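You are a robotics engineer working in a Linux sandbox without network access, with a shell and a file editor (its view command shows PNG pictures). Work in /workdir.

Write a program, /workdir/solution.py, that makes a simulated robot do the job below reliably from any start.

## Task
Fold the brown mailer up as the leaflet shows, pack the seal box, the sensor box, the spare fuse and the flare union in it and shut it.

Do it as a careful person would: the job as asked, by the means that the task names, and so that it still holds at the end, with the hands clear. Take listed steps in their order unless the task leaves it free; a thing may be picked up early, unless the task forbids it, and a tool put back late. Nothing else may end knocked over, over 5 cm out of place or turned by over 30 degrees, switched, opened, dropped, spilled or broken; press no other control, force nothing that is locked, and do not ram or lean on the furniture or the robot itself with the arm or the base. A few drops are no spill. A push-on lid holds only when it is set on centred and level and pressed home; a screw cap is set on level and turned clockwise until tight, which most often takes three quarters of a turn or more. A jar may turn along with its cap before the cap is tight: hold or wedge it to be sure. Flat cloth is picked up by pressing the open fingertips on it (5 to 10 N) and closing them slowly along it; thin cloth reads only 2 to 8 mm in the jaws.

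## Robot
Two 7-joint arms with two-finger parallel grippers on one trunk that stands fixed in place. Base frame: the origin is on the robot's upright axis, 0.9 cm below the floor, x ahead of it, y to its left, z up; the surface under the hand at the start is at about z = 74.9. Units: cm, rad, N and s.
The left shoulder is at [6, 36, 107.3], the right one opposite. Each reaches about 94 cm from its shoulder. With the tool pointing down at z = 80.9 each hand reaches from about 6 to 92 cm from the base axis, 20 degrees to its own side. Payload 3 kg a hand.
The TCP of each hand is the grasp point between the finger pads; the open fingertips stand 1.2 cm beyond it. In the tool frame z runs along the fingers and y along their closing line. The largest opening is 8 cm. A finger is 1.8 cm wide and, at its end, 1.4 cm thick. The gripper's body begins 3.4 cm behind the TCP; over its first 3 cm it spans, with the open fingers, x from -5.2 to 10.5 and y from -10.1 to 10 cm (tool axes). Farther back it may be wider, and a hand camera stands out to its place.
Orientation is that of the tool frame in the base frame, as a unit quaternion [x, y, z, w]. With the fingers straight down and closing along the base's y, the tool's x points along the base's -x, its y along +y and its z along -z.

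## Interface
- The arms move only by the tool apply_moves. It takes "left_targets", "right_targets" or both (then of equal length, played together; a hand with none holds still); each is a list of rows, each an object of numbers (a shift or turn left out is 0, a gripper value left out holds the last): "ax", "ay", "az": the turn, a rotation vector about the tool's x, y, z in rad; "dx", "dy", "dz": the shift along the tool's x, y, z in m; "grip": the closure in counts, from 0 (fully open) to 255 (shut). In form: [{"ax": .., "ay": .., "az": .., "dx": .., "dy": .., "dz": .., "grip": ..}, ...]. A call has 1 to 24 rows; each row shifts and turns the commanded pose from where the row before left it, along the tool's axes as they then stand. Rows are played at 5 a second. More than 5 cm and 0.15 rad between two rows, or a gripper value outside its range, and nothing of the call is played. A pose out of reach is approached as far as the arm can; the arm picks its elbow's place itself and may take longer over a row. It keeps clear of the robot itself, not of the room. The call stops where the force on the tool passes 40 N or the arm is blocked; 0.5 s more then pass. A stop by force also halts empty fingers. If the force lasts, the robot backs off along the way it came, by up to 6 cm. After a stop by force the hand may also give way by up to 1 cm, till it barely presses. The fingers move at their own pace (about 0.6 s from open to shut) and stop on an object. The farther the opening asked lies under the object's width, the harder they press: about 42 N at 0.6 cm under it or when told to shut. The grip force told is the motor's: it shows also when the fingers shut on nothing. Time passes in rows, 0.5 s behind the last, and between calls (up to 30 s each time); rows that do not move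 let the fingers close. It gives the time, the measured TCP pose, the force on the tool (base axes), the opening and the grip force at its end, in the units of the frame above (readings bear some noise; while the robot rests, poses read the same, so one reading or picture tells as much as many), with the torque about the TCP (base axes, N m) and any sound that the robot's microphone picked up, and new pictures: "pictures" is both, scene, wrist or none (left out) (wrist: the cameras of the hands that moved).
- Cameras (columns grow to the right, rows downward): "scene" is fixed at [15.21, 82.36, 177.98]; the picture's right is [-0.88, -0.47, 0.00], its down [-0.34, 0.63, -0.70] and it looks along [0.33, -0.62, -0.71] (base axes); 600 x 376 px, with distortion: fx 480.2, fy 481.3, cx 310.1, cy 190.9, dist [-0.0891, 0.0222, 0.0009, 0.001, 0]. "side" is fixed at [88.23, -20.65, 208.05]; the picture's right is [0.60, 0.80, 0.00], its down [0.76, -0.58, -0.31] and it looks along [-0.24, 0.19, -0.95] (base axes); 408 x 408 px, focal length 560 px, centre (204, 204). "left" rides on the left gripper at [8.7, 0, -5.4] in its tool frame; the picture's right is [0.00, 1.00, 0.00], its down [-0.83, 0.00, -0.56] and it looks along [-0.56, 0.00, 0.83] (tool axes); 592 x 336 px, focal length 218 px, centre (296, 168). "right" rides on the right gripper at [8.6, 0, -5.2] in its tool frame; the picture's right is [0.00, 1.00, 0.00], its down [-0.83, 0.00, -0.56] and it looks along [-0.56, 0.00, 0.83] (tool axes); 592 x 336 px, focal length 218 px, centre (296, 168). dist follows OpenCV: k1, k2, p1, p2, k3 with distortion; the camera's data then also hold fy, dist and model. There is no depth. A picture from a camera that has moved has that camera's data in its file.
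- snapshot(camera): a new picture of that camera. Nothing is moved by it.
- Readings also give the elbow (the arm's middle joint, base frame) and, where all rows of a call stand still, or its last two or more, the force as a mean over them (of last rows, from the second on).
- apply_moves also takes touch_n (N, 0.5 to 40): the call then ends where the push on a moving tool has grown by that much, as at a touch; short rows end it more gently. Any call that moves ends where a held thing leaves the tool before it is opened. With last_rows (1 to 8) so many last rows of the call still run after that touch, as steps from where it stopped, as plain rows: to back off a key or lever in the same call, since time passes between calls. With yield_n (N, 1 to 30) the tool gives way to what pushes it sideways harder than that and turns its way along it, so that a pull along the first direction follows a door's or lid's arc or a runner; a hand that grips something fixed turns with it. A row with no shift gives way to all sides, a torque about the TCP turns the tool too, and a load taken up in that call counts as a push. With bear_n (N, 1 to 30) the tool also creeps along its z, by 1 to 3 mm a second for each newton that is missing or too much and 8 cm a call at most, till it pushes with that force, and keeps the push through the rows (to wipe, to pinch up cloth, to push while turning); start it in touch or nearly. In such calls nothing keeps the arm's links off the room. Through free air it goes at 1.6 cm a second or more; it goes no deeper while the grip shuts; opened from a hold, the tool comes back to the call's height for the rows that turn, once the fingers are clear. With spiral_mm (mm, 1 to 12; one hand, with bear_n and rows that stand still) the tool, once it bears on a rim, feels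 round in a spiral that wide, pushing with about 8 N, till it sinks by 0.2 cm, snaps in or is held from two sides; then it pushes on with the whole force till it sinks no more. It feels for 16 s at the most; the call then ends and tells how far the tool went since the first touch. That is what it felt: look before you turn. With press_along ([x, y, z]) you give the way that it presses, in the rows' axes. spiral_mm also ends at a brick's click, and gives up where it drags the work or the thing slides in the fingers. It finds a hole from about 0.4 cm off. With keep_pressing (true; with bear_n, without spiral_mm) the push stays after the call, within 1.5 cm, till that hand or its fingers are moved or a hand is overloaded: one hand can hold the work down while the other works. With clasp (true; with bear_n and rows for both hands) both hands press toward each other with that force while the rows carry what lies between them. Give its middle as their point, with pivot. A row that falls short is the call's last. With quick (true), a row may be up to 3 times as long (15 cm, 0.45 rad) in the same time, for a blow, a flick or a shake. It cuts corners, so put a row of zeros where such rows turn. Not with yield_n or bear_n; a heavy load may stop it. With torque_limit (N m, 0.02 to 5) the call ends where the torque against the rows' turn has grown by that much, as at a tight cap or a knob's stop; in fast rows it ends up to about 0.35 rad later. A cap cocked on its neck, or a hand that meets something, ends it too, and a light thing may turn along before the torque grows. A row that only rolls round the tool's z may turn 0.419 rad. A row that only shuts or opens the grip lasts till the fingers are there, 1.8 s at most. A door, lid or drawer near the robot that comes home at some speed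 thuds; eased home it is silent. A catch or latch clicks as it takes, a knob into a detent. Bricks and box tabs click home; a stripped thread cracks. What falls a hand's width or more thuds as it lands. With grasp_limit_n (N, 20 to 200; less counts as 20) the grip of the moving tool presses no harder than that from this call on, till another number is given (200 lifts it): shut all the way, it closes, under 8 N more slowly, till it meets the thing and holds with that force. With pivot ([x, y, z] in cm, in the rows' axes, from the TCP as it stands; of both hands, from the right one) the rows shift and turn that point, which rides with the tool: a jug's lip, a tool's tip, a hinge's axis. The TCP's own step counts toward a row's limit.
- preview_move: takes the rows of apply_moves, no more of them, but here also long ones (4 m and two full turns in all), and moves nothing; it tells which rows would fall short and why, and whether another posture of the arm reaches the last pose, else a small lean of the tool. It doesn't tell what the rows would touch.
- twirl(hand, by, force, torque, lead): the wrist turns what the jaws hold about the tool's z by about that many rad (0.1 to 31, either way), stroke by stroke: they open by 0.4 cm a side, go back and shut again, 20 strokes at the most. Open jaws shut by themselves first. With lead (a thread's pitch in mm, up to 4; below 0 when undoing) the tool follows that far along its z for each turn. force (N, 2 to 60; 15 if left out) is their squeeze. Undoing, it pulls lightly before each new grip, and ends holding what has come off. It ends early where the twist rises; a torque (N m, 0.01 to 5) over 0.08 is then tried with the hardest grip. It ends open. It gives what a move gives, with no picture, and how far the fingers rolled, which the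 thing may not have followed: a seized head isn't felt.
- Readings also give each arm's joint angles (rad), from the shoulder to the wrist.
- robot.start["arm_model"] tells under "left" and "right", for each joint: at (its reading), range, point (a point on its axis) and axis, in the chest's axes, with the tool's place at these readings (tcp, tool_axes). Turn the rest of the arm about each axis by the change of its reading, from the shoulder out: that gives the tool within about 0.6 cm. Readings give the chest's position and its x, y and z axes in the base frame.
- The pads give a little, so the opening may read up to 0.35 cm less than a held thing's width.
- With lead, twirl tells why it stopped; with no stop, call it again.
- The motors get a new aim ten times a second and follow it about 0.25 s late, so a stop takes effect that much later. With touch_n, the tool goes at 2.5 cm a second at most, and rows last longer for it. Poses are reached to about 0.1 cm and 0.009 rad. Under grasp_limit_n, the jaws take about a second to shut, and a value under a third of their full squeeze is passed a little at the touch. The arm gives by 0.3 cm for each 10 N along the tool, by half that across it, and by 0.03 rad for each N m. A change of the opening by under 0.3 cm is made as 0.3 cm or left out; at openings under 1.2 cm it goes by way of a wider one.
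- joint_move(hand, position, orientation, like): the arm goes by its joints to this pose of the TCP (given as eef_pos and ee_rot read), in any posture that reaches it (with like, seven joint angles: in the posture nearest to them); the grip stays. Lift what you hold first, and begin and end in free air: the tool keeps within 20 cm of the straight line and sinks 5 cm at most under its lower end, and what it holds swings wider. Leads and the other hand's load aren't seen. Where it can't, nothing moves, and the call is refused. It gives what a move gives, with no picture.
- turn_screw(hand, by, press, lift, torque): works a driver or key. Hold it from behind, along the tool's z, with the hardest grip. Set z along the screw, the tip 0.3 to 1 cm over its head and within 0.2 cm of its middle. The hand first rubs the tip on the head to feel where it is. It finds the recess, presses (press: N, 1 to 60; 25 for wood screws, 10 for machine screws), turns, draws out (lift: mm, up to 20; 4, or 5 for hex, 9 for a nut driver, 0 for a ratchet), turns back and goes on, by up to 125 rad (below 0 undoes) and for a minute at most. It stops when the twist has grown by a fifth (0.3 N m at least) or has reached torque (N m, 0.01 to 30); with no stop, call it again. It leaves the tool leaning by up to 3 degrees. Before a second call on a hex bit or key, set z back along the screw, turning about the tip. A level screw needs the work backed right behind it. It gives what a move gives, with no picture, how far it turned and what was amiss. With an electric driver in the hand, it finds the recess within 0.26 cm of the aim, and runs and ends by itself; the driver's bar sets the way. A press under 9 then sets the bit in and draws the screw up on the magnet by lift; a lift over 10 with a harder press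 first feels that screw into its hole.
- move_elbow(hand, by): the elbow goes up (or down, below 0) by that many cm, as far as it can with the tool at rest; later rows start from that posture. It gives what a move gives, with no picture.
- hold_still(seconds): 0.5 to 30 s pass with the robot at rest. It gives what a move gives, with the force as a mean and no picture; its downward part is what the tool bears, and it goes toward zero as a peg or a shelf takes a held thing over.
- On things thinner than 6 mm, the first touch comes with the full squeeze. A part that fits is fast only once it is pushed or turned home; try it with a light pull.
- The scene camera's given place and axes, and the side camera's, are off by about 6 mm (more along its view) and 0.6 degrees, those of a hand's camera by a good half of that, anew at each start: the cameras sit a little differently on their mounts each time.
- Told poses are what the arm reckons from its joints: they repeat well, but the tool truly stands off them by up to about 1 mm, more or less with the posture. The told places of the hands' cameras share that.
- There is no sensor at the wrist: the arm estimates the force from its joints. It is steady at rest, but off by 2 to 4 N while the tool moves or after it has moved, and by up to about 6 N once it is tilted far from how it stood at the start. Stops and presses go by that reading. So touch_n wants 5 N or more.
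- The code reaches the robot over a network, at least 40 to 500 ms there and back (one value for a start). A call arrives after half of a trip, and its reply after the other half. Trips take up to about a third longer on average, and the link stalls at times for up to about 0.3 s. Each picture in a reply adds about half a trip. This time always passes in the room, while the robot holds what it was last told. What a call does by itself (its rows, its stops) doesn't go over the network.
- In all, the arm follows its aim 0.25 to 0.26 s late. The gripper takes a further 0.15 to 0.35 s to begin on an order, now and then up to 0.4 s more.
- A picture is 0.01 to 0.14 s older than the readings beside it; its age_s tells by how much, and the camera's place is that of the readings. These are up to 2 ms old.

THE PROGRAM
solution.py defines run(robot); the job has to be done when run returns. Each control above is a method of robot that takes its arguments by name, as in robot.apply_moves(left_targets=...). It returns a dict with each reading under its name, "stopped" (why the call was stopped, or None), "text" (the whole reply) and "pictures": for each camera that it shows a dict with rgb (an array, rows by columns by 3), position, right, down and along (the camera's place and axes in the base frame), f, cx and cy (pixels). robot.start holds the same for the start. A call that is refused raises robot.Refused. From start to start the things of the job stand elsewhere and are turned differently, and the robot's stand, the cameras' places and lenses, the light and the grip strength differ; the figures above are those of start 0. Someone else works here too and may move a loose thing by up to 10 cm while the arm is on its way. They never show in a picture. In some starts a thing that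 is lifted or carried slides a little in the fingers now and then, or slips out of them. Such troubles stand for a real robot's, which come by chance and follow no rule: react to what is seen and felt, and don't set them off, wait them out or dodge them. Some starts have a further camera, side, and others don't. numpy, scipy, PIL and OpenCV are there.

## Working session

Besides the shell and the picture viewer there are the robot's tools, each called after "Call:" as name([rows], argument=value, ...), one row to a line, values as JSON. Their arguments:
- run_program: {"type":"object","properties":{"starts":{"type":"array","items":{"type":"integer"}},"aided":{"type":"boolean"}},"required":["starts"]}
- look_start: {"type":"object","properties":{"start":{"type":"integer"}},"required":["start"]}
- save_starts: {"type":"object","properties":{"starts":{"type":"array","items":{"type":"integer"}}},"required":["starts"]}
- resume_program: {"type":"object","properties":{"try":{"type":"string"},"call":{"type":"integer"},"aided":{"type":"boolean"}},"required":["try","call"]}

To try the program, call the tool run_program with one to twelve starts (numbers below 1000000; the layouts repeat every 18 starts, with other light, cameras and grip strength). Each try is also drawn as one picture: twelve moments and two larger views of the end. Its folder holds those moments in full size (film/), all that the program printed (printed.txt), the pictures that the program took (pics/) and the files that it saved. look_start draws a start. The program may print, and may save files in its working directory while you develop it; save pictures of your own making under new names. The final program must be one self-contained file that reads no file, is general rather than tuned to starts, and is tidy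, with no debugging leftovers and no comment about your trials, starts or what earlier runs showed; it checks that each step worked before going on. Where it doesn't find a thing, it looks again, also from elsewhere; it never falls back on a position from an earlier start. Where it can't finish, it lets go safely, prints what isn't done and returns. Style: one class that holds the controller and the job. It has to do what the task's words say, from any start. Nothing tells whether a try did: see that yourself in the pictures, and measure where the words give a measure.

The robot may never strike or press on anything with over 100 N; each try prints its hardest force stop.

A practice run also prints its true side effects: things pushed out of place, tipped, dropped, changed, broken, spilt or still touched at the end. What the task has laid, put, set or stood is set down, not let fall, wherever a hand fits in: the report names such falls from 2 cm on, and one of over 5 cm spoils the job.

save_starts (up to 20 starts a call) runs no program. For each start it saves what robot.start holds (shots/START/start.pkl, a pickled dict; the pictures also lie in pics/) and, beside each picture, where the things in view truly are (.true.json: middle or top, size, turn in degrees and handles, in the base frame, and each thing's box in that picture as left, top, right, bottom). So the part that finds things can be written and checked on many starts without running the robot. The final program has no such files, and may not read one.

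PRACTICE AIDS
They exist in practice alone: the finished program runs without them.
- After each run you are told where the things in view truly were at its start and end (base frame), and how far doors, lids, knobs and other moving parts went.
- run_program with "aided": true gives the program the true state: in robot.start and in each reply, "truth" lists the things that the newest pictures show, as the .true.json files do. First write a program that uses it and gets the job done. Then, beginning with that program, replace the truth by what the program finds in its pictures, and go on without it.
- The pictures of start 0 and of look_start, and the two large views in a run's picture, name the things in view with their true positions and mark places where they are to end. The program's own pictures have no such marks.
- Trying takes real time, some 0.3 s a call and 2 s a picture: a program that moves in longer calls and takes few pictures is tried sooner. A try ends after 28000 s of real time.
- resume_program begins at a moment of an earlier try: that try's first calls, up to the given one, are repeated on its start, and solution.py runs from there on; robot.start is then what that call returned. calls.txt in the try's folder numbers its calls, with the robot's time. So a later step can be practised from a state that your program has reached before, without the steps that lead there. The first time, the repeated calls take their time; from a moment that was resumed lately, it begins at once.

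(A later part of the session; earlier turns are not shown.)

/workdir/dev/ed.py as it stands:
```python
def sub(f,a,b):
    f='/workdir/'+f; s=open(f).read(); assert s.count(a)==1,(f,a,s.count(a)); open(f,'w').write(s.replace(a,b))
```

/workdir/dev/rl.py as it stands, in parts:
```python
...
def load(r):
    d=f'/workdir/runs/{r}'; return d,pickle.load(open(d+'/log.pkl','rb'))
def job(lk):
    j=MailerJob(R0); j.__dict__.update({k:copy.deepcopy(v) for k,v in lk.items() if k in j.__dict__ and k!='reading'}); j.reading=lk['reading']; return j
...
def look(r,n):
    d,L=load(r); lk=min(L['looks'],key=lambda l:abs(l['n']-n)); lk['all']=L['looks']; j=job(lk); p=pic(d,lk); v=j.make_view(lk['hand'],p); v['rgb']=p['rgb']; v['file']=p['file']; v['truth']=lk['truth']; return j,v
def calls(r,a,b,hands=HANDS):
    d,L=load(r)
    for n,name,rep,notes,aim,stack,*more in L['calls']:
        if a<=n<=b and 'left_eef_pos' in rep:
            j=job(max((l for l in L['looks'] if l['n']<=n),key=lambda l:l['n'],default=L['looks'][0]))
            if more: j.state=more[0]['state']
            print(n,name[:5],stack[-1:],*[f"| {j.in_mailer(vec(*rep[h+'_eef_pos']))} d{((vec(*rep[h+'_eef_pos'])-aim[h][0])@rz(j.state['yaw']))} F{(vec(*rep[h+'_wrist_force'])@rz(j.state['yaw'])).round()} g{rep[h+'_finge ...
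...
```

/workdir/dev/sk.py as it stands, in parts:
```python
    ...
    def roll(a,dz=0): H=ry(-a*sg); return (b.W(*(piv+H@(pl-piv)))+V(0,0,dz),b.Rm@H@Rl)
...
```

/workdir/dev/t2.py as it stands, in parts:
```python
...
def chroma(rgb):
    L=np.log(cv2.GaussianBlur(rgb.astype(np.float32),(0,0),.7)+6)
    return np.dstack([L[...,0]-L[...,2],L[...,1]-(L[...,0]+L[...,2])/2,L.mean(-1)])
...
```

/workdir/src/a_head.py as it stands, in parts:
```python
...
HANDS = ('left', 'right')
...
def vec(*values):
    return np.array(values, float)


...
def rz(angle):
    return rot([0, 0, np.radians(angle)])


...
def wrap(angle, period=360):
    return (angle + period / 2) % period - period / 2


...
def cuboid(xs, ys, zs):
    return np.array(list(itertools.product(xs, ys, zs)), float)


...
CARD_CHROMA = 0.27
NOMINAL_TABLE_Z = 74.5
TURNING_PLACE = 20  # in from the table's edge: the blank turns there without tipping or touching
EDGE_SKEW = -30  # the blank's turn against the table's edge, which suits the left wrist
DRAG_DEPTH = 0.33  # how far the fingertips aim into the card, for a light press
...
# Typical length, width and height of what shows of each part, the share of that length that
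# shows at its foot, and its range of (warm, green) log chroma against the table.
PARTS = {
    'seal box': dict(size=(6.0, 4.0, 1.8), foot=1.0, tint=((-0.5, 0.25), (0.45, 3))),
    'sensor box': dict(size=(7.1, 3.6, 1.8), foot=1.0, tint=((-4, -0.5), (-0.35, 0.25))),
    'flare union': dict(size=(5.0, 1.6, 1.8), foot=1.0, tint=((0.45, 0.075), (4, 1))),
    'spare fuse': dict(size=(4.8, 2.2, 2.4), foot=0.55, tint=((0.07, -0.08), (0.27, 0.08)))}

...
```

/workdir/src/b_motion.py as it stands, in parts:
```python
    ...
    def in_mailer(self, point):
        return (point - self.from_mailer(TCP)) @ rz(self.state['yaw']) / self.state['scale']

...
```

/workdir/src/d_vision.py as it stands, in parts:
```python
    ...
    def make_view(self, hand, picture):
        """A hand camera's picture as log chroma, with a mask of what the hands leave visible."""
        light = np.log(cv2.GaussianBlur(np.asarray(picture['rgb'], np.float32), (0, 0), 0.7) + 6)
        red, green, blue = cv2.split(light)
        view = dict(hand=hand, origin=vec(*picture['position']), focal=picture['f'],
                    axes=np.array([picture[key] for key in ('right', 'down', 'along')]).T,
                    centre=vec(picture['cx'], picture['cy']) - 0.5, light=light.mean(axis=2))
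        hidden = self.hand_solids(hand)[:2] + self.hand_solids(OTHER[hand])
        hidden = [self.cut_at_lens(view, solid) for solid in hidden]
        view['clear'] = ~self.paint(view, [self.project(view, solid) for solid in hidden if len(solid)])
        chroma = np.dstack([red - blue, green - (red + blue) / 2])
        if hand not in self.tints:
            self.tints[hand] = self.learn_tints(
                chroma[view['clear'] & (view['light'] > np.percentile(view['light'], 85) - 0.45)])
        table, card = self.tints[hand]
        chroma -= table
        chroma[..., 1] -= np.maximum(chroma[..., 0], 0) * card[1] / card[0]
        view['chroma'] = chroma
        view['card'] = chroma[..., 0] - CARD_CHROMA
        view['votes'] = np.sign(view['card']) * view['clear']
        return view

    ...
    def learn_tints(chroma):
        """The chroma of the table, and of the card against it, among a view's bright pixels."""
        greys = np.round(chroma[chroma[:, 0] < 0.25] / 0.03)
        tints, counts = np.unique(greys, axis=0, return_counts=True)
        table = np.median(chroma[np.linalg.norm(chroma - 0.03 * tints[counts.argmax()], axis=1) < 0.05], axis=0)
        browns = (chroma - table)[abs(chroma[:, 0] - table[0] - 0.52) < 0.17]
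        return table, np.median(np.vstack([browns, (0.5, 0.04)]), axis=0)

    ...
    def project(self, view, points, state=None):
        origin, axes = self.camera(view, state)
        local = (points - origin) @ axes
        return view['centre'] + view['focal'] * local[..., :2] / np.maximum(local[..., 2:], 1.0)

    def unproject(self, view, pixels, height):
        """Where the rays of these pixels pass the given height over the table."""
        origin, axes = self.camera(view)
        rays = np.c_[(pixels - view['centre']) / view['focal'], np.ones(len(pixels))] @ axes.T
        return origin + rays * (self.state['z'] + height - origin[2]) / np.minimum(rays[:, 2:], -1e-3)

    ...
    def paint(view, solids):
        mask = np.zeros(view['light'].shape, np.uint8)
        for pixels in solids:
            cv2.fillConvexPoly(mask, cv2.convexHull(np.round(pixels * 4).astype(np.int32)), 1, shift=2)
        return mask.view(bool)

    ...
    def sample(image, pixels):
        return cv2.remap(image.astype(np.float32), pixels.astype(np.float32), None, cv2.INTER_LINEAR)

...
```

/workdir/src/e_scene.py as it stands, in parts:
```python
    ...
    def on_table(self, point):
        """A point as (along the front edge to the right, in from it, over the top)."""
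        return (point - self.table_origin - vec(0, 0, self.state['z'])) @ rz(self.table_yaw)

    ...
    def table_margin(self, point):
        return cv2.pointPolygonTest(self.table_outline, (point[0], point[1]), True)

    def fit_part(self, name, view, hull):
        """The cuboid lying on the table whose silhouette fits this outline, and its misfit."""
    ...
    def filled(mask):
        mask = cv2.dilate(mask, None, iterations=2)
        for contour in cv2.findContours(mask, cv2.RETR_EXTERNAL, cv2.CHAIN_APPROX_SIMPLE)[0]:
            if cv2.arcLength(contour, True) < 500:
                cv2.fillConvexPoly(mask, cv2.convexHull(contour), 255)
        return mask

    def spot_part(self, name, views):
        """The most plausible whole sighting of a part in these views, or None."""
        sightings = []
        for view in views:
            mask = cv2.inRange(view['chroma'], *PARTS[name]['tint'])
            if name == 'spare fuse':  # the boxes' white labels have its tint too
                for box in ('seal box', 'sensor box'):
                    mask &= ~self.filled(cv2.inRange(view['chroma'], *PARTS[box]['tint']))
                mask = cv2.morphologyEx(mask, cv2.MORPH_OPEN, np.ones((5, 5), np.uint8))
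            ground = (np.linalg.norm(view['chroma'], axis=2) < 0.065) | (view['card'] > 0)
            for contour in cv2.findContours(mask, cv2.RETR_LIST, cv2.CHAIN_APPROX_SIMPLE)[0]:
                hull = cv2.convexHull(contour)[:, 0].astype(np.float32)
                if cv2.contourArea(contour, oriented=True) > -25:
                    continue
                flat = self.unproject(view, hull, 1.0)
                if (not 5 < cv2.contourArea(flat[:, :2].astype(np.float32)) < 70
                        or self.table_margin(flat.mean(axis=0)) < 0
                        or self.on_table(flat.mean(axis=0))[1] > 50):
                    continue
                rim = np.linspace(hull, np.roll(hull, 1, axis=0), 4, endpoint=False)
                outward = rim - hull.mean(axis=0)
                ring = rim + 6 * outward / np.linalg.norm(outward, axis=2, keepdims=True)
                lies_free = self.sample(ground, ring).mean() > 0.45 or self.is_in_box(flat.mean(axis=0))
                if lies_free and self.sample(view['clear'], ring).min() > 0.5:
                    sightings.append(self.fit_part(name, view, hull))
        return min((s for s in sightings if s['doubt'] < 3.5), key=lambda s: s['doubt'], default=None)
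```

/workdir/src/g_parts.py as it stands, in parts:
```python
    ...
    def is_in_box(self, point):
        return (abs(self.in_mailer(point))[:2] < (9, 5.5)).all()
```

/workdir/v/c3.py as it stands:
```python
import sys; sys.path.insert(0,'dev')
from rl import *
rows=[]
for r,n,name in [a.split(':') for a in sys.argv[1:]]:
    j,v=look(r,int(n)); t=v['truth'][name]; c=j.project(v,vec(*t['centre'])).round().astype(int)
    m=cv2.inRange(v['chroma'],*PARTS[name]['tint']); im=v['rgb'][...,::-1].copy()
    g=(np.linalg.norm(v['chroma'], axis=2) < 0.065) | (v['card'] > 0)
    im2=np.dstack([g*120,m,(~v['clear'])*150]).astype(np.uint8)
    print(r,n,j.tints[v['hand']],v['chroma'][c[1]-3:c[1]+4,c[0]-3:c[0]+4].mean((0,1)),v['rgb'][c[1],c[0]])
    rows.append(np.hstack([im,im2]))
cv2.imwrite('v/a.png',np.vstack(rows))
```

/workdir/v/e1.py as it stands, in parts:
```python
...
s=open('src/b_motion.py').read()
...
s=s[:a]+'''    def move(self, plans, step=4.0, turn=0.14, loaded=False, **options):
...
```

View /workdir/v/a.png

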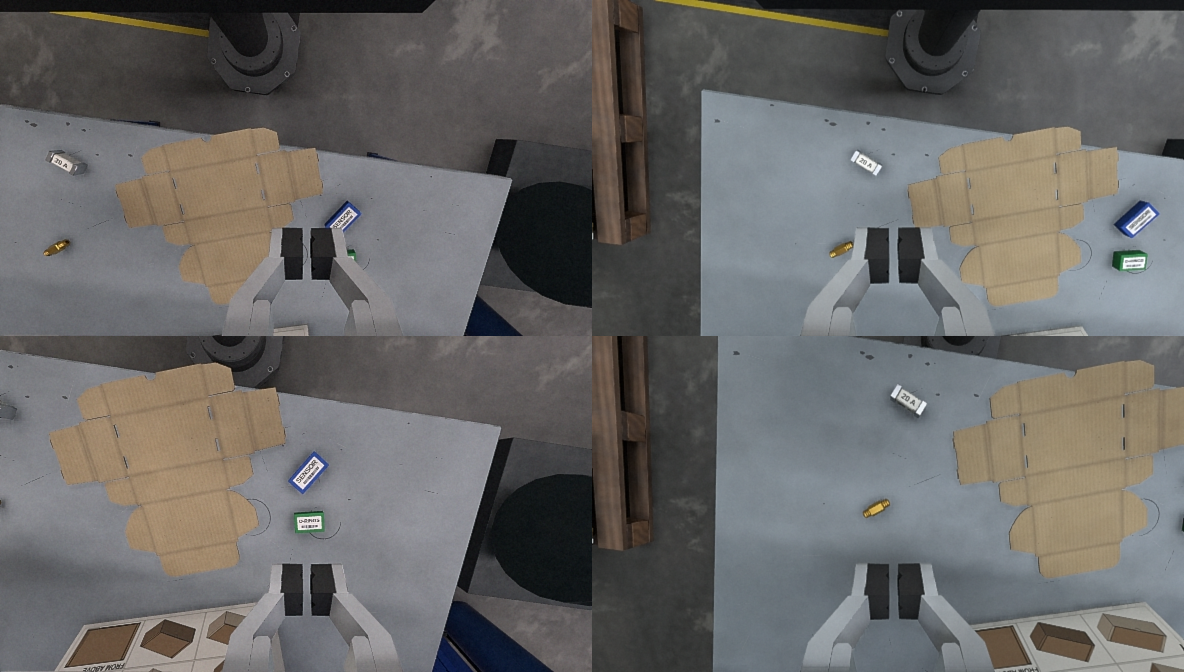

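```bash
cd /workdir && cat > v/e3.py <<'EOF'
import sys; sys.path.insert(0,'dev')
from ed import sub
sub('src/d_vision.py','''            self.tints[hand] = self.learn_tints(
                chroma[view['clear'] & (view['light'] > np.percentile(view['light'], 85) - 0.45)])
''','''            work_area = self.paint(view, [self.project(view, WORK_AREA)])
            self.tints[hand] = self.learn_tints(chroma[view['clear'] & work_area])
''')
sub('src/d_vision.py',"and of the card against it, among a view's bright pixels.","and of the card against it, among pixels of the work area.")
sub('src/a_head.py','''NOMINAL_TABLE_Z = 74.5
''','''NOMINAL_TABLE_Z = 74.5
WORK_AREA = cuboid((48, 80), (-42, 42), (NOMINAL_TABLE_Z,))
''')
EOF
python v/e3.py; cat > dev/pe.py <<'EOF'
"""part detection statistics over logged views: pe.py 'name,name' RUNGLOB..."""
from rl import *
import os,multiprocessing as mp
names=sys.argv[1].split(',')
def one(r):
    try: d,L=load(r)
    except Exception: return []
    if not L['looks'] or L['looks'][0]['n']>6: return []
    out=[]; tints={}; files={h:[(f,json.load(open(f))) for f in sorted(glob.glob(f'{d}/pics/*_{h}.json'))] for h in HANDS}; cnt=dict.fromkeys(HANDS,0)
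    cal=next((l for l in L['looks'] if l['calibrated']),None)
    for lk in L['looks']:
        h=lk['hand']; c=[(abs(i-cnt[h]-.6),f,p) for i,(f,p) in enumerate(files[h]) if np.allclose(p['position'],lk['pos'],atol=.011)]; cnt[h]+=1
        _,f,p=min(c,key=lambda x:x[0]); j=job(lk); j.tints=tints
        if not lk['calibrated']: j.state=dict(cal['state']); j.table_outline=cal['table_outline']; j.table_origin=cal['table_origin']; j.table_yaw=cal['table_yaw']
        kind='pick' if 'pick' in lk['stack'] else 'box' if 'look_into_box' in lk['stack'] else 'far'
        if kind=='far' and lk['n']>40 and cnt[h]%6: continue
        v=j.make_view(h,dict(p,rgb=cv2.imread(f[:-4]+'png')[...,::-1]))
        for name in names:
            t=lk['truth'].get(name); s=j.spot_part(name,[v])
            if not t: 
                continue
            px=j.project(v,vec(*t['centre'])+cuboid((-3.3,3.3),(-2.2,2.2),(-1,1))@rz(t['yaw']).T); vis=j.sample(v['clear'],px[None]).min()>.5
            dist=np.linalg.norm(vec(*t['centre'])-v['origin'])
            if j.is_in_box(vec(*t['centre'])) and kind!='box': continue
            out.append((r,lk['n'],name,kind if dist<32 else 'far',vis and dist<55,dist,s and (*((s['at']-t['centre'])@rz(t['yaw']))[:2],wrap(s['yaw']-t['yaw'],180),s['length'],s['width'],s['doubt'])))
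    return out
R=[os.path.basename(d) for g in sys.argv[2:] for d in sorted(glob.glob('/workdir/runs/'+g))]
with mp.Pool(2) as P: O=sum(P.map(one,R),[])
for name in names:
    for kind in ('pick','box','far'):
        A=[o for o in O if o[2]==name and o[3]==kind]; V=[o for o in A if o[4]]; S=np.array([o[6] for o in A if o[6]])
        print(name,kind,'visible',len(V),'missed',sum(not o[6] for o in V),'| p95',np.percentile(abs(S[:,:3]),95,axis=0),'max',abs(S[:,:3]).max(0),'size/doubt',np.median(S[:,3:],0),np.percentile(S[:,5],95).round(2))
        M=[f'{o[0][1:3]}_{o[0][9:]}:{o[1]}' for o in V if not o[6]]; B=[(f'{o[0][1:3]}_{o[0][9:]}:{o[1]}',np.round(o[6],1).tolist()) for o in A if o[6] and (np.hypot(*o[6][:2])>2 or abs(o[6][2])>20)]
        if M: print('    missed',*M[:14])
        if B: print('    bad',len(B),*B[:5])
EOF
cd dev && time python pe.py 'spare fuse,seal box,sensor box,flare union' '03[6-9]*' '042*' 2>&1 | cut -c1-420
```

```text
spare fuse pick visible 67 missed 3 | p95 [ 1.05  0.35 12.21] max [ 1.31  0.54 87.02] size/doubt [3.84 2.01 1.45] 2.84
    missed 42_128:287 42_133:147 42_135:285
    bad 3 ('36_0:63', [0.9, -0.2, 20.6, 2.9, 1.5, 2.8]) ('39_109:308', [1.2, -0.0, -87.0, 2.6, 1.0, 3.4]) ('42_136:259', [1.1, -0.0, 24.5, 2.6, 1.3, 3.2])
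spare fuse box visible 18 missed 0 | p95 [0.6  0.19 2.42] max [0.61 0.19 2.6 ] size/doubt [4.47 2.13 0.92] 1.64
spare fuse far visible 261 missed 34 | p95 [ 0.53  0.38 11.63] max [ 3.08 61.88 87.58] size/doubt [4.49 1.85 1.79] 2.97
    missed 37_5:3 37_5:18 37_5:20 38_13:3 38_13:6 38_13:18 38_13:20 38_13:35 38_13:166 38_13:204 39_119:3 39_119:18 39_119:20 39_119:35
    bad 3 ('38_13:94', [1.1, -0.1, 87.6, 2.5, 1.9, 2.9]) ('39_122:25', [-0.3, 0.5, 25.4, 4.6, 0.4, 3.0]) ('42_131:125', [3.1, 61.9, 82.7, 5.2, 0.7, 2.8])
seal box pick visible 57 missed 1 | p95 [0.24 0.13 0.77] max [0.29 0.18 0.8 ] size/doubt [5.57 3.76 0.9 ] 1.15
    missed 36_3:21
seal box box visible 54 missed 1 | p95 [0.45 0.27 1.57] max [0.51 0.32 1.97] size/doubt [5.93 3.95 0.9 ] 1.18
    missed 42_136:342
seal box far visible 275 missed 13 | p95 [0.25 0.26 3.33] max [ 0.73  0.86 25.56] size/doubt [5.64 3.63 1.48] 3.0
    missed 38_13:2 39_109:32 39_117:146 39_118:8 39_118:28 39_118:88 39_118:208 39_122:22 42_127:32 42_135:232 42_136:202 42_136:334 42_136:386
    bad 2 ('37_2:109', [0.3, -0.4, 25.6, 5.6, 2.3, 3.4]) ('42_136:224', [-0.4, 0.3, 20.1, 5.5, 2.1, 3.4])
sensor box pick visible 59 missed 2 | p95 [0.29 0.14 0.81] max [0.3  0.18 1.33] size/doubt [6.91 3.53 0.74] 1.37
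    missed 39_109:328 42_127:278
sensor box box visible 35 missed 0 | p95 [0.4  0.17 1.75] max [0.46 0.21 2.04] size/doubt [6.95 3.56 0.8 ] 1.23
sensor box far visible 231 missed 20 | p95 [0.22 0.25 7.85] max [ 0.84  0.58 16.29] size/doubt [6.84 3.22 1.51] 2.93
    missed 36_3:15 36_3:17 37_16:5 37_5:49 37_5:275 38_16:5 39_118:5 39_118:25 39_118:105 39_16:5 42_129:8 42_129:34 42_129:110 42_136:224
flare union pick visible 58 missed 0 | p95 [0.2  0.15 3.71] max [0.3  0.24 7.23] size/doubt [4.48 1.3  1.21] 1.73
flare union box visible 72 missed 0 | p95 [0.32 0.2  3.12] max [0.36 0.23 3.47] size/doubt [5.05 1.16 1.11] 1.27
flare union far visible 228 missed 3 | p95 [0.21 0.22 6.98] max [ 1.08  0.66 12.12] size/doubt [4.67 0.77 1.89] 3.19
    missed 38_16:120 39_16:120 42_136:367
real	0m29.178s
user	0m51.005s
sys	0m1.090s
```

```bash
cd /workdir && cat > v/c5.py <<'EOF'
import sys; sys.path.insert(0,'dev')
from rl import *
name=sys.argv[1]; cols=[]
for a in sys.argv[2:]:
    r,n=a.split(':'); r='0'+r.replace('_','_start')
    j,v=look(r,int(n)); t=v['truth'][name]; c=j.project(v,vec(*t['centre']))
    m=cv2.inRange(v['chroma'],*PARTS[name]['tint']); im=v['rgb'][...,::-1].copy()
    ch=np.clip(128+v['chroma'][...,0]*500,0,255).astype(np.uint8)
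    s=int(218*5.5/np.linalg.norm(vec(*t['centre'])-v['origin']))+6
    f=lambda x:cv2.resize(cv2.getRectSubPix(x if x.ndim==3 else cv2.merge([x]*3),(2*s,2*s),tuple(c)),(110,110))
    cols.append(np.vstack([f(im),f(ch),f(m)])); print(a,j.tints[v['hand']][0],end='; ')
k=(len(cols)+1)//2; cols+=[cols[0]*0]*(2*k-len(cols))
cv2.imwrite('v/a.png',np.vstack([np.hstack(cols[:k]),np.hstack(cols[k:])]))
EOF
python v/c5.py 'spare fuse' 42_128:287 42_133:147 42_135:285 36_0:63 39_109:308 42_136:259 37_5:3 37_5:18 38_13:3 38_13:6 38_13:35 38_13:166 39_119:3 39_119:35 42_133:29 42_133:32 39_122:25 39_109:380 42_136:374 42_129:35
```

```text
42_128:287 [ 0.04 -0.02]; 42_133:147 [0.12 0.08]; 42_135:285 [ 0.04 -0.02]; 36_0:63 [0.01 0.06]; 39_109:308 [-0.06  0.03]; 42_136:259 [-0.06  0.03]; 37_5:3 [0.07 0.03]; 37_5:18 [0.07 0.03]; 38_13:3 [0.05 0.06]; 38_13:6 [0.05 0.06]; 38_13:35 [0.05 0.06]; 38_13:166 [0.05 0.06]; 39_119:3 [ 0.01 -0.  ]; 39_119:35 [ 0.01 -0.  ]; 42_133:29 [0.12 0.08]; 42_133:32 [0.12 0.08]; 39_122:25 [-0.05  0.02]; 39_109:380 [-0.06  0.03]; 42_136:374 [-0.06  0.03]; 42_129:35 [-0.12  0.01]; 
```

View /workdir/v/a.png

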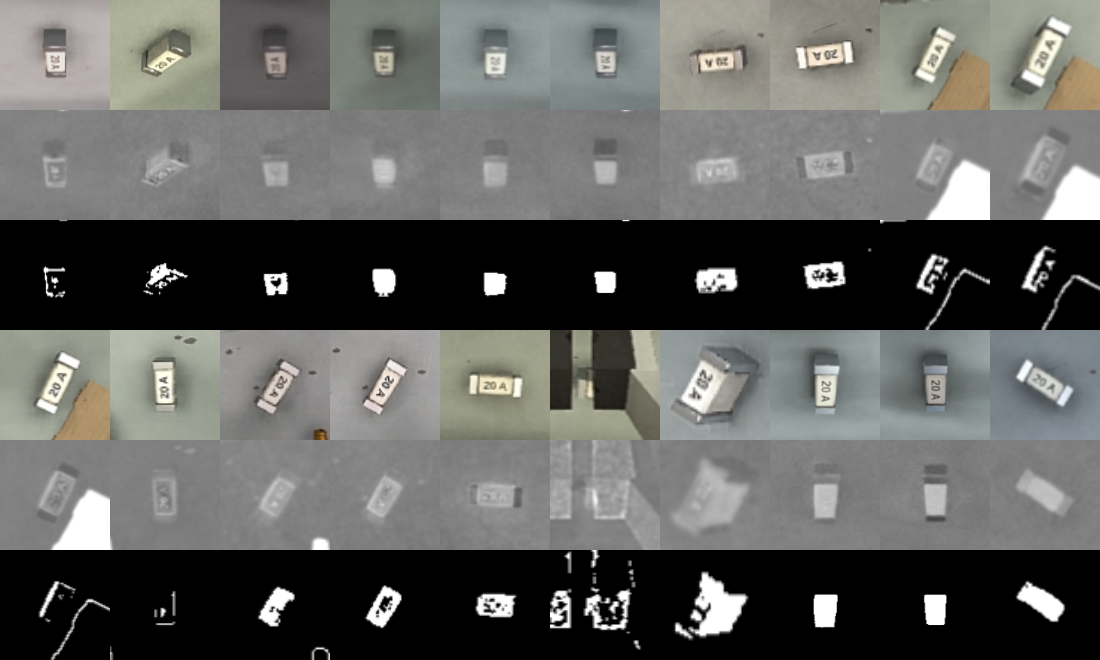

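```bash
cd /workdir && cat > v/e4.py <<'EOF'
import sys; sys.path.insert(0,'dev')
from ed import sub
sub('src/e_scene.py','''            mask = cv2.inRange(view['chroma'], *PARTS[name]['tint'])
            if name == 'spare fuse':  # the boxes' white labels have its tint too
                for box in ('seal box', 'sensor box'):
                    mask &= ~self.filled(cv2.inRange(view['chroma'], *PARTS[box]['tint']))
                mask = cv2.morphologyEx(mask, cv2.MORPH_OPEN, np.ones((5, 5), np.uint8))
''','''            mask = self.part_mask(name, view)
''')
sub('src/e_scene.py','''    def spot_part(self''','''    def part_mask(self, name, view):
        """The pixels of a part's tint.  The pale fuse may glare, and looks like the boxes' labels."""
        mask = cv2.inRange(view['chroma'], *PARTS[name]['tint'])
        if name != 'spare fuse':
            return mask
        glare = view['light'] - cv2.medianBlur((40 * view['light']).astype(np.uint8), 61) / 40 > 0.25
        mask[glare & (np.linalg.norm(view['chroma'], axis=2) < 0.2)] = 255
        for box in ('seal box', 'sensor box'):
            mask &= ~self.filled(self.part_mask(box, view))
        mask = cv2.morphologyEx(cv2.medianBlur(mask, 3), cv2.MORPH_CLOSE, np.ones((3, 3), np.uint8))
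        return cv2.morphologyEx(mask, cv2.MORPH_OPEN, np.ones((5, 5), np.uint8))

    def spot_part(self''')
sub('src/a_head.py',"tint=((0.07, -0.08), (0.27, 0.08))","tint=((0.07, -0.13), (0.27, 0.08))")
EOF
python v/e4.py; sed -i "s/m=cv2.inRange(v\['chroma'\],\*PARTS\[name\]\['tint'\])/m=j.part_mask(name,v)/" v/c5.py v/c3.py; cd dev; python pe.py 'spare fuse' '03[6-9]*' '042*' 2>&1 | cut -c1-520
```

```text
spare fuse pick visible 67 missed 2 | p95 [ 1.09  0.34 13.67] max [ 1.33  0.47 86.85] size/doubt [4.61 2.   1.2 ] 2.8
    missed 42_128:287 42_136:259
    bad 2 ('39_109:308', [1.2, 0.0, -86.8, 2.7, 1.0, 3.4]) ('42_135:285', [-1.2, -0.0, 23.3, 2.7, 1.5, 3.0])
spare fuse box visible 18 missed 0 | p95 [0.27 0.16 1.1 ] max [0.33 0.17 1.53] size/doubt [6.07 2.44 1.65] 1.75
spare fuse far visible 261 missed 4 | p95 [35.05 19.07 28.7 ] max [75.72 98.44 83.8 ] size/doubt [5.3  1.83 1.83] 2.99
    missed 39_120:38 42_128:6 42_131:3 42_133:6
    bad 35 ('36_0:2', [-55.3, -7.1, -31.0, 4.6, 1.2, 1.9]) ('36_0:3', [-53.2, -8.3, -32.8, 5.3, 1.0, 2.6]) ('36_3:301', [11.2, 25.2, 74.7, 3.9, 1.3, 2.7]) ('37_0:2', [-55.0, -7.2, -28.9, 4.0, 1.2, 2.3]) ('37_0:3', [-53.1, -8.5, -33.7, 4.7, 0.7, 2.6])
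```

```bash
cd /workdir && cat >> dev/pe.py <<'EOF'
cols=[]
for o in O:
    if o[6] and np.hypot(*o[6][:2])>3:
        j,v=look(o[0],o[1]); t=v['truth'][o[2]]; at=vec(*t['centre'])+rz(t['yaw'])@(*o[6][:2],0); c=j.project(v,at)
        f=lambda x:cv2.resize(cv2.getRectSubPix(x if x.ndim==3 else cv2.merge([x]*3),(80,80),tuple(c)),(90,90))
        im=np.vstack([f(v['rgb'][...,::-1].copy()),f(j.part_mask(o[2],v))]); cv2.putText(im,f'{o[0][1:3]}_{o[0][9:]}:{o[1]}',(1,178),0,.38,(0,255,255)); cols.append(im)
cols=cols[:36]; cols+=[np.zeros((180,90,3),np.uint8)]*(-len(cols)%12)
if cols: cv2.imwrite('../v/a.png',np.vstack([np.hstack(cols[i:i+12]) for i in range(0,len(cols),12)]))
EOF
cd dev; python pe.py 'spare fuse' '03[6-9]*' '042*' >/dev/null
```

```text
(no output)
```

View /workdir/v/a.png

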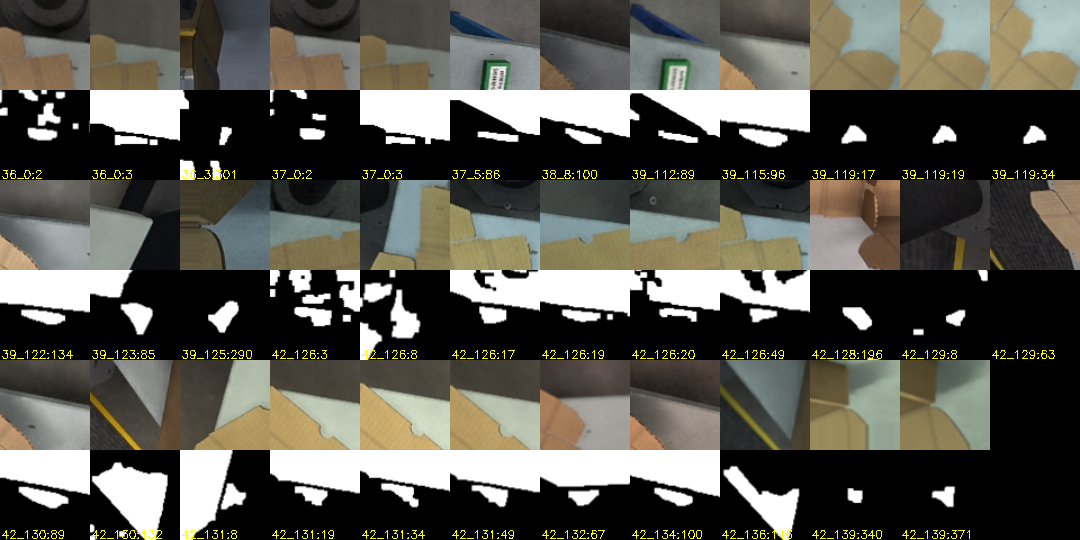

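```bash
cd /workdir && cat > v/e5.py <<'EOF'
import sys; sys.path.insert(0,'dev')
from ed import sub
sub('src/e_scene.py','''                if lies_free and self.sample(view['clear'], ring).min() > 0.5:
                    sightings.append(self.fit_part(name, view, hull))
''','''                core = self.sample(view['light'], np.linspace(rim - 0.3 * outward, rim - outward, 5).reshape(5, -1, 2))
                if lies_free and self.sample(view['clear'], ring).min() > 0.5:
                    sightings.append(self.fit_part(name, view, hull)); sightings[-1]['width']=core.std()*100
''')
EOF
python v/e5.py; cat >> dev/pe.py <<'EOF'
if os.environ.get('W'):
    for name in names:
        print(name,'true',np.sort([o[6][4] for o in O if o[2]==name and o[6] and np.hypot(*o[6][:2])<3])[:20].round(1)); print('false',np.sort([o[6][4] for o in O if o[2]==name and o[6] and np.hypot(*o[6][:2])>3]).round(1))
EOF
cd dev; W=1 python pe.py 'spare fuse,seal box,sensor box,flare union' '03[6-9]*' '042*' | tail -9
```

```text
    missed 38_16:120 39_16:120 42_136:367
spare fuse true [8.1 8.4 8.6 8.9 9.1 9.2 9.3 9.4 9.4 9.5 9.5 9.5 9.5 9.6 9.7 9.8 9.8 9.8 9.8 9.8]
false [ 0.5  0.6  0.6  0.6  0.7  0.7  0.8  0.9  1.   1.   1.   1.3  1.3  1.3  1.4  2.2  2.3  2.3  2.9  3.1  3.2  4.2  4.5  4.6  5.3  5.4  5.4  5.7  5.8  6.2  6.9  8.  23.7 28.4 32.8]
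seal box true [11.1 11.7 12.8 13.3 13.6 13.6 14.  14.  14.3 14.4 14.4 14.6 14.6 14.7 15.1 15.3 15.6 15.7 15.7 15.7]
false []
sensor box true [ 7.6  8.5  9.8  9.8  9.8  9.9 10.  10.  10.5 10.8 11.  11.  11.3 11.6 11.7 11.8 11.8 11.9 12.2 12.4]
false []
flare union true [ 5.3  7.5  8.4  8.9  9.8  9.9  9.9 10.1 10.4 10.5 10.7 10.8 10.9 11.  11.  11.1 11.3 11.3 11.5 11.6]
false []
```

```bash
cd /workdir && cat > v/e6.py <<'EOF'
import sys; sys.path.insert(0,'dev')
s=open('src/e_scene.py').read()
a=s.index("    def spot_part(self")
s=s[:a]+'''    def may_be_part(self, name, view, hull):
        """Whether a blob has a part's size and lies in full view, on the table or in the box."""
        flat = self.unproject(view, hull, 1.0)
        middle = flat.mean(axis=0)
        if (not 5 < cv2.contourArea(flat[:, :2].astype(np.float32)) < 70
                or self.table_margin(middle) < 1 or self.on_table(middle)[1] > 50):
            return False
        rim = np.linspace(hull, np.roll(hull, 1, axis=0), 4, endpoint=False).reshape(1, -1, 2)
        outward = rim - hull.mean(axis=0)
        ring = rim + 6 * outward / np.linalg.norm(outward, axis=2, keepdims=True)
        core = rim - outward * np.linspace(0.3, 1, 5)[:, None, None]
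        ground = (np.linalg.norm(self.sample(view['chroma'], ring), axis=2) < 0.065) | (
            self.sample(view['card'], ring) > 0)
        return ((ground.mean() > 0.45 or self.is_in_box(middle))
                and self.sample(view['clear'], ring).min() > 0.5
                and self.sample(view['light'], core).std() > PARTS[name]['contrast'])

    def spot_part(self, name, views):
        """The most plausible sighting of a part in these views, or None."""
        sightings = []
        for view in views:
            for contour in cv2.findContours(self.part_mask(name, view), cv2.RETR_LIST, cv2.CHAIN_APPROX_SIMPLE)[0]:
                hull = cv2.convexHull(contour)[:, 0].astype(np.float32)
                if cv2.contourArea(contour, oriented=True) < -25 and self.may_be_part(name, view, hull):
                    sightings.append(self.fit_part(name, view, hull))
        return min((s for s in sightings if s['doubt'] < 3.5), key=lambda s: s['doubt'], default=None)
'''
open('src/e_scene.py','w').write(s)
s=open('src/a_head.py').read()
s=s.replace("foot=1.0, tint","foot=1.0, contrast=0.03, tint").replace("foot=0.55, tint","foot=0.55, contrast=0.065, tint")
s=s.replace("""# shows at its foot, and its range of (warm, green) log chroma against the table.""","""# shows at its foot, the least spread of log light on it, and its range of (warm, green) log
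# chroma against the table.""")
open('src/a_head.py','w').write(s)
from ed import sub
sub('dev/pe.py',"kind if dist<32 else 'far'","kind if kind=='box' or np.linalg.norm(j.aim[h][0]+11.5*j.aim[h][1][:,2]-t['centre'])<5 else 'far'")
EOF
python v/e6.py; cd dev; python pe.py 'spare fuse,seal box,sensor box,flare union' '03[6-9]*' '042*' | cut -c1-400
```

```text
spare fuse pick visible 45 missed 0 | p95 [0.43 0.16 1.77] max [0.52 0.25 2.73] size/doubt [4.91 2.08 1.11] 1.45
spare fuse box visible 18 missed 0 | p95 [0.27 0.16 1.1 ] max [0.33 0.17 1.53] size/doubt [6.07 2.44 1.65] 1.75
spare fuse far visible 283 missed 6 | p95 [ 0.72  0.36 11.11] max [32.25 42.21 86.85] size/doubt [5.29 1.84 1.77] 2.92
    missed 39_120:38 42_128:6 42_128:287 42_131:3 42_133:6 42_136:259
    bad 4 ('39_109:308', [1.2, 0.0, -86.8, 2.7, 1.0, 3.4]) ('39_125:290', [-14.4, -42.2, -30.7, 4.9, 1.0, 2.4]) ('42_129:8', [32.2, 33.9, 2.1, 2.6, 1.1, 3.4]) ('42_135:285', [-1.2, -0.0, 23.3, 2.7, 1.5, 3.0])
seal box pick visible 52 missed 0 | p95 [0.24 0.12 0.77] max [0.29 0.18 0.8 ] size/doubt [5.56 3.75 0.9 ] 1.15
seal box box visible 56 missed 2 | p95 [0.45 0.27 1.57] max [0.51 0.32 1.97] size/doubt [5.87 3.9  0.9 ] 1.21
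    missed 42_136:342 42_136:386
seal box far visible 278 missed 13 | p95 [0.25 0.25 3.32] max [ 0.73  0.86 25.56] size/doubt [5.64 3.63 1.47] 2.99
    missed 36_3:21 38_13:2 39_109:32 39_117:146 39_118:8 39_118:28 39_118:88 39_118:208 39_122:22 42_127:32 42_135:232 42_136:202 42_136:334
    bad 2 ('37_2:109', [0.3, -0.4, 25.6, 5.6, 2.3, 3.4]) ('42_136:224', [-0.4, 0.3, 20.1, 5.5, 2.1, 3.4])
sensor box pick visible 34 missed 0 | p95 [0.3  0.12 0.77] max [0.3  0.18 0.81] size/doubt [6.89 3.59 0.63] 1.23
sensor box box visible 40 missed 3 | p95 [0.4  0.17 1.72] max [0.46 0.21 2.04] size/doubt [6.9  3.58 0.82] 1.27
    missed 37_5:275 42_136:342 42_136:386
sensor box far visible 251 missed 19 | p95 [0.22 0.23 3.46] max [ 0.84  0.58 16.29] size/doubt [6.85 3.25 1.46] 2.91
    missed 36_3:15 36_3:17 37_16:5 37_5:49 38_16:5 39_109:328 39_118:5 39_118:25 39_118:105 39_16:5 42_127:278 42_129:8 42_129:34 42_129:110
flare union pick visible 51 missed 0 | p95 [0.2  0.15 2.57] max [0.3  0.19 3.  ] size/doubt [4.45 1.32 1.19] 1.51
flare union box visible 72 missed 0 | p95 [0.32 0.2  3.12] max [0.36 0.23 3.47] size/doubt [5.05 1.16 1.11] 1.27
flare union far visible 235 missed 3 | p95 [0.21 0.22 7.02] max [ 1.08  0.66 12.12] size/doubt [4.68 0.75 1.88] 3.19
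    missed 38_16:120 39_16:120 42_136:367
```

View /workdir/v/a.png

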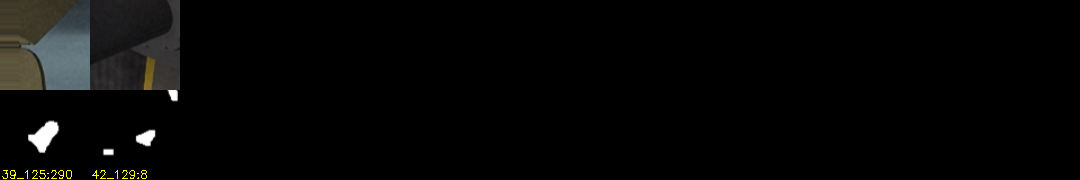

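```bash
cd /workdir && cat > v/c6.py <<'EOF'
import sys; sys.path.insert(0,'dev')
from rl import *
for r,a,b,name in (('042_start126',326,332,'sensor box'),('042_start134',309,316,'seal box'),('042_start139',340,346,'sensor box'),('042_start139',356,362,'sensor box'),('042_start136',328,334,'sensor box')):
    print(r); calls(r,a,b-1,('left',))
    d,L=load(r)
    for l in L['looks']:
        if a-2<=l['n']<=b+1 and name in l['truth'] and l['hand']=='left': t=l['truth'][name]; print('   ',l['n'],job(l).in_mailer(vec(*t['centre'])),t['yaw'],t['tilt'],t['size'])
EOF
python v/c6.py | cut -c1-170; sed -n '/step 15/,/step 18/p' runs/042_start134/log.txt | grep -v ' fit ' | cut -c1-200
```

```text
042_start126
327 apply ['pick'] | [-33.52  -6.07   4.52] d[ 0.05 -0.08 -0.05] F[-1. -2.  2.] g5.87
328 apply ['pick'] | [-33.56  -6.04   2.  ] d[ 0.01 -0.05  0.02] F[-1.  0.  1.] g5.87
329 apply ['pick'] | [-33.55  -6.03   1.99] d[ 0.02 -0.04  0.01] F[-1.  0.  1.] g3.3
330 apply ['pick'] | [-33.52  -6.04   5.23] d[ 0.05 -0.05  0.06] F[-1.  0.  2.] g2.92 stopped in row 4 (left hand): the held thing left the tool; 
    326 [-33.61  -5.91   0.96] 180.0 0 [6.6, 3.4, 1.9]
    331 [-33.61  -6.11   0.96] 179.0 0 [6.6, 3.4, 1.9]
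042_start134
309 apply ['pick'] | [-44.55   2.72   4.52] d[ 0.02 -0.07 -0.07] F[ 1. -1.  0.] g6.3
310 apply ['pick'] | [-44.55   2.78   1.85] d[ 0.02 -0.01  0.06] F[-1. -1.  2.] g6.3
311 apply ['pick'] | [-44.55   2.78   1.87] d[ 0.02 -0.01  0.08] F[-1. -1.  2.] g3.6
312 apply ['pick'] | [-44.53   2.74   5.07] d[ 0.04 -0.05  0.08] F[-0. -0. -3.] g3.6
313 apply ['pack'] | [-15.11  -1.18   9.39] d[-10.34  -1.41  -0.35] F[ 1. -1. -1.] g2.12 stopped in row 12 (left hand): the held thing left the tool;
    308 [-44.59   2.89   0.91] 0.0 0 [5.6, 3.7, 1.8]
    314 [-18.    -0.77   0.91] 0.0 0 [5.6, 3.7, 1.8]
042_start139
341 apply ['pick'] | [-37.78 -15.43   4.58] d[-0.    0.08 -0.  ] F[ 1. -1. -2.] g6.38
342 apply ['pick'] | [-37.8  -15.48   1.97] d[-0.02  0.03 -0.01] F[ 2. -3. -2.] g6.38
343 apply ['pick'] | [-37.8  -15.49   1.98] d[-0.02  0.02 -0.  ] F[ 2. -3. -2.] g0.04
344 apply ['pick'] | [-37.78 -15.49   5.17] d[-0.    0.02 -0.  ] F[ 2. -1. -1.] g0.04
    340 [-37.42 -15.43   0.9 ] 120.0 0 [7.4, 3.8, 1.8]
    345 [-31.74  -9.44   0.9 ] 118.0 0 [7.4, 3.8, 1.8]
042_start139
356 apply ['pick'] | [-32.12  -9.5    4.58] d[-0.02 -0.   -0.  ] F[ 1. -2. -2.] g6.5
357 apply ['pick'] | [-32.14  -9.45   1.96] d[-0.04  0.05 -0.02] F[ 4. -1. -2.] g6.19
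358 apply ['pick'] | [-32.15  -9.46   1.98] d[-0.05  0.04 -0.  ] F[ 4. -2. -3.] g3.67
359 apply ['pick'] | [-32.15  -9.47   5.09] d[-0.05  0.03 -0.08] F[ 1. -1. -2.] g3.67
360 apply ['pack'] | [-22.96  -4.41   5.14] d[-25.23  -4.65  -4.61] F[ 4. -3.  1.] g1.56 stopped in row 5 (left hand): the held thing left the tool; 
    355 [-31.77  -9.4    0.9 ] 118.0 0 [7.4, 3.8, 1.8]
    361 [-27.68  -7.11   0.9 ] 132.0 0 [7.4, 3.8, 1.8]
042_start136
328 apply ['pick'] | [-25.94  15.02   4.52] d[ 0.03 -0.01 -0.05] F[ 1. -1.  1.] g6.34
329 apply ['pick'] | [-25.98  15.06   1.97] d[-0.01  0.03 -0.01] F[-0.  0.  2.] g6.34
330 apply ['pick'] | [-25.98  15.07   1.97] d[-0.01  0.04 -0.01] F[0. 0. 1.] g3.76
331 apply ['pick'] | [-25.95  15.04   5.14] d[ 0.02  0.01 -0.03] F[-1.  0. -0.] g3.04
332 apply ['pack'] | [-25.83  14.86   5.13] d[-30.94  14.68  -4.63] F[0. 1. 0.] g2.18 stopped in row 1 (left hand): the held thing left the tool; 
    327 [-26.33  15.24   0.91] 50.0 0 [7.6, 3.9, 1.7]
    333 [-26.03  15.24   0.91] 48.0 0 [7.6, 3.9, 1.7]
303 t718 == step 15 pack the seal box
305 t718   make_room seal box Fmax 0 0
312 t734   pick seal box left 180 8 Fmax 3 2 3.6 7.99
313 t737   pack seal box Fmax 3 2 stopped in row 12 (left hand): the held thing left the tool; the commanded pose is now the measured one
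313 t737 !! RuntimeError: stopped in row 12 (left hand): the held thing left the tool; the commanded pose is now the measured one ['<lambda>:1454', 'pack:934']
315 t737 at failure (55.2,-3.1,-90.1) err 0.04 -0.01 -0.06 -0.1 tilt 0 l=-23/-21 tf=-5/-2
325 t752   confirm 0.8 0.19
331 t761   hold_front right 1 -90 Fmax 3 7
336 t770   make_room seal box Fmax 3 7
343 t784   pick seal box left 180 8 Fmax 4 2 3.6 3.49
351 t796   look_into_box left Fmax 2 2 ('seal', [-7.3, -3.6], [-5.2, 0.4, 1.2], 1.0, 0) ('flar', [4.9, 7.3], [6.1, 0.3, 1.3], -180.0, 0)
351 t796   pack seal box Fmax 4 7
354 t799 == step 16 pack the sensor box
356 t799   make_room sensor box Fmax 0 0
363 t814   pick sensor box right 234 8 Fmax 3 2 7.99 3.28
371 t827   look_into_box right Fmax 3 1 ('seal', [-7.2, -3.4], [-5.2, 0.4, 1.2], 1.0, 0) ('sens', [1.2, 4.6], [2.7, 0.2, 1.2], 0.0, 0) ('flar', [5.2, 7.6], [6.2, 0.2, 1.3], -179.0, 0)
371 t827   pack sensor box Fmax 4 3
374 t830 == step 17 pack the spare fuse
376 t830   make_room spare fuse Fmax 0 0
383 t845   pick spare fuse right 227 8 Fmax 3 2 7.99 2.09
391 t858   look_into_box right Fmax 2 3 ('seal', [-7.0, -3.4], [-5.2, 0.4, 1.2], 1.0, 0) ('sens', [1.3, 4.7], [2.8, 0.3, 1.2], 0.0, 0) ('flar', [5.2, 7.7], [6.3, 0.3, 1.3], -179.0, 0) ('spar', [-2.1, 
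391 t858   pack spare fuse Fmax 3 3
394 t861 == step 18 fold the left wing crease
```

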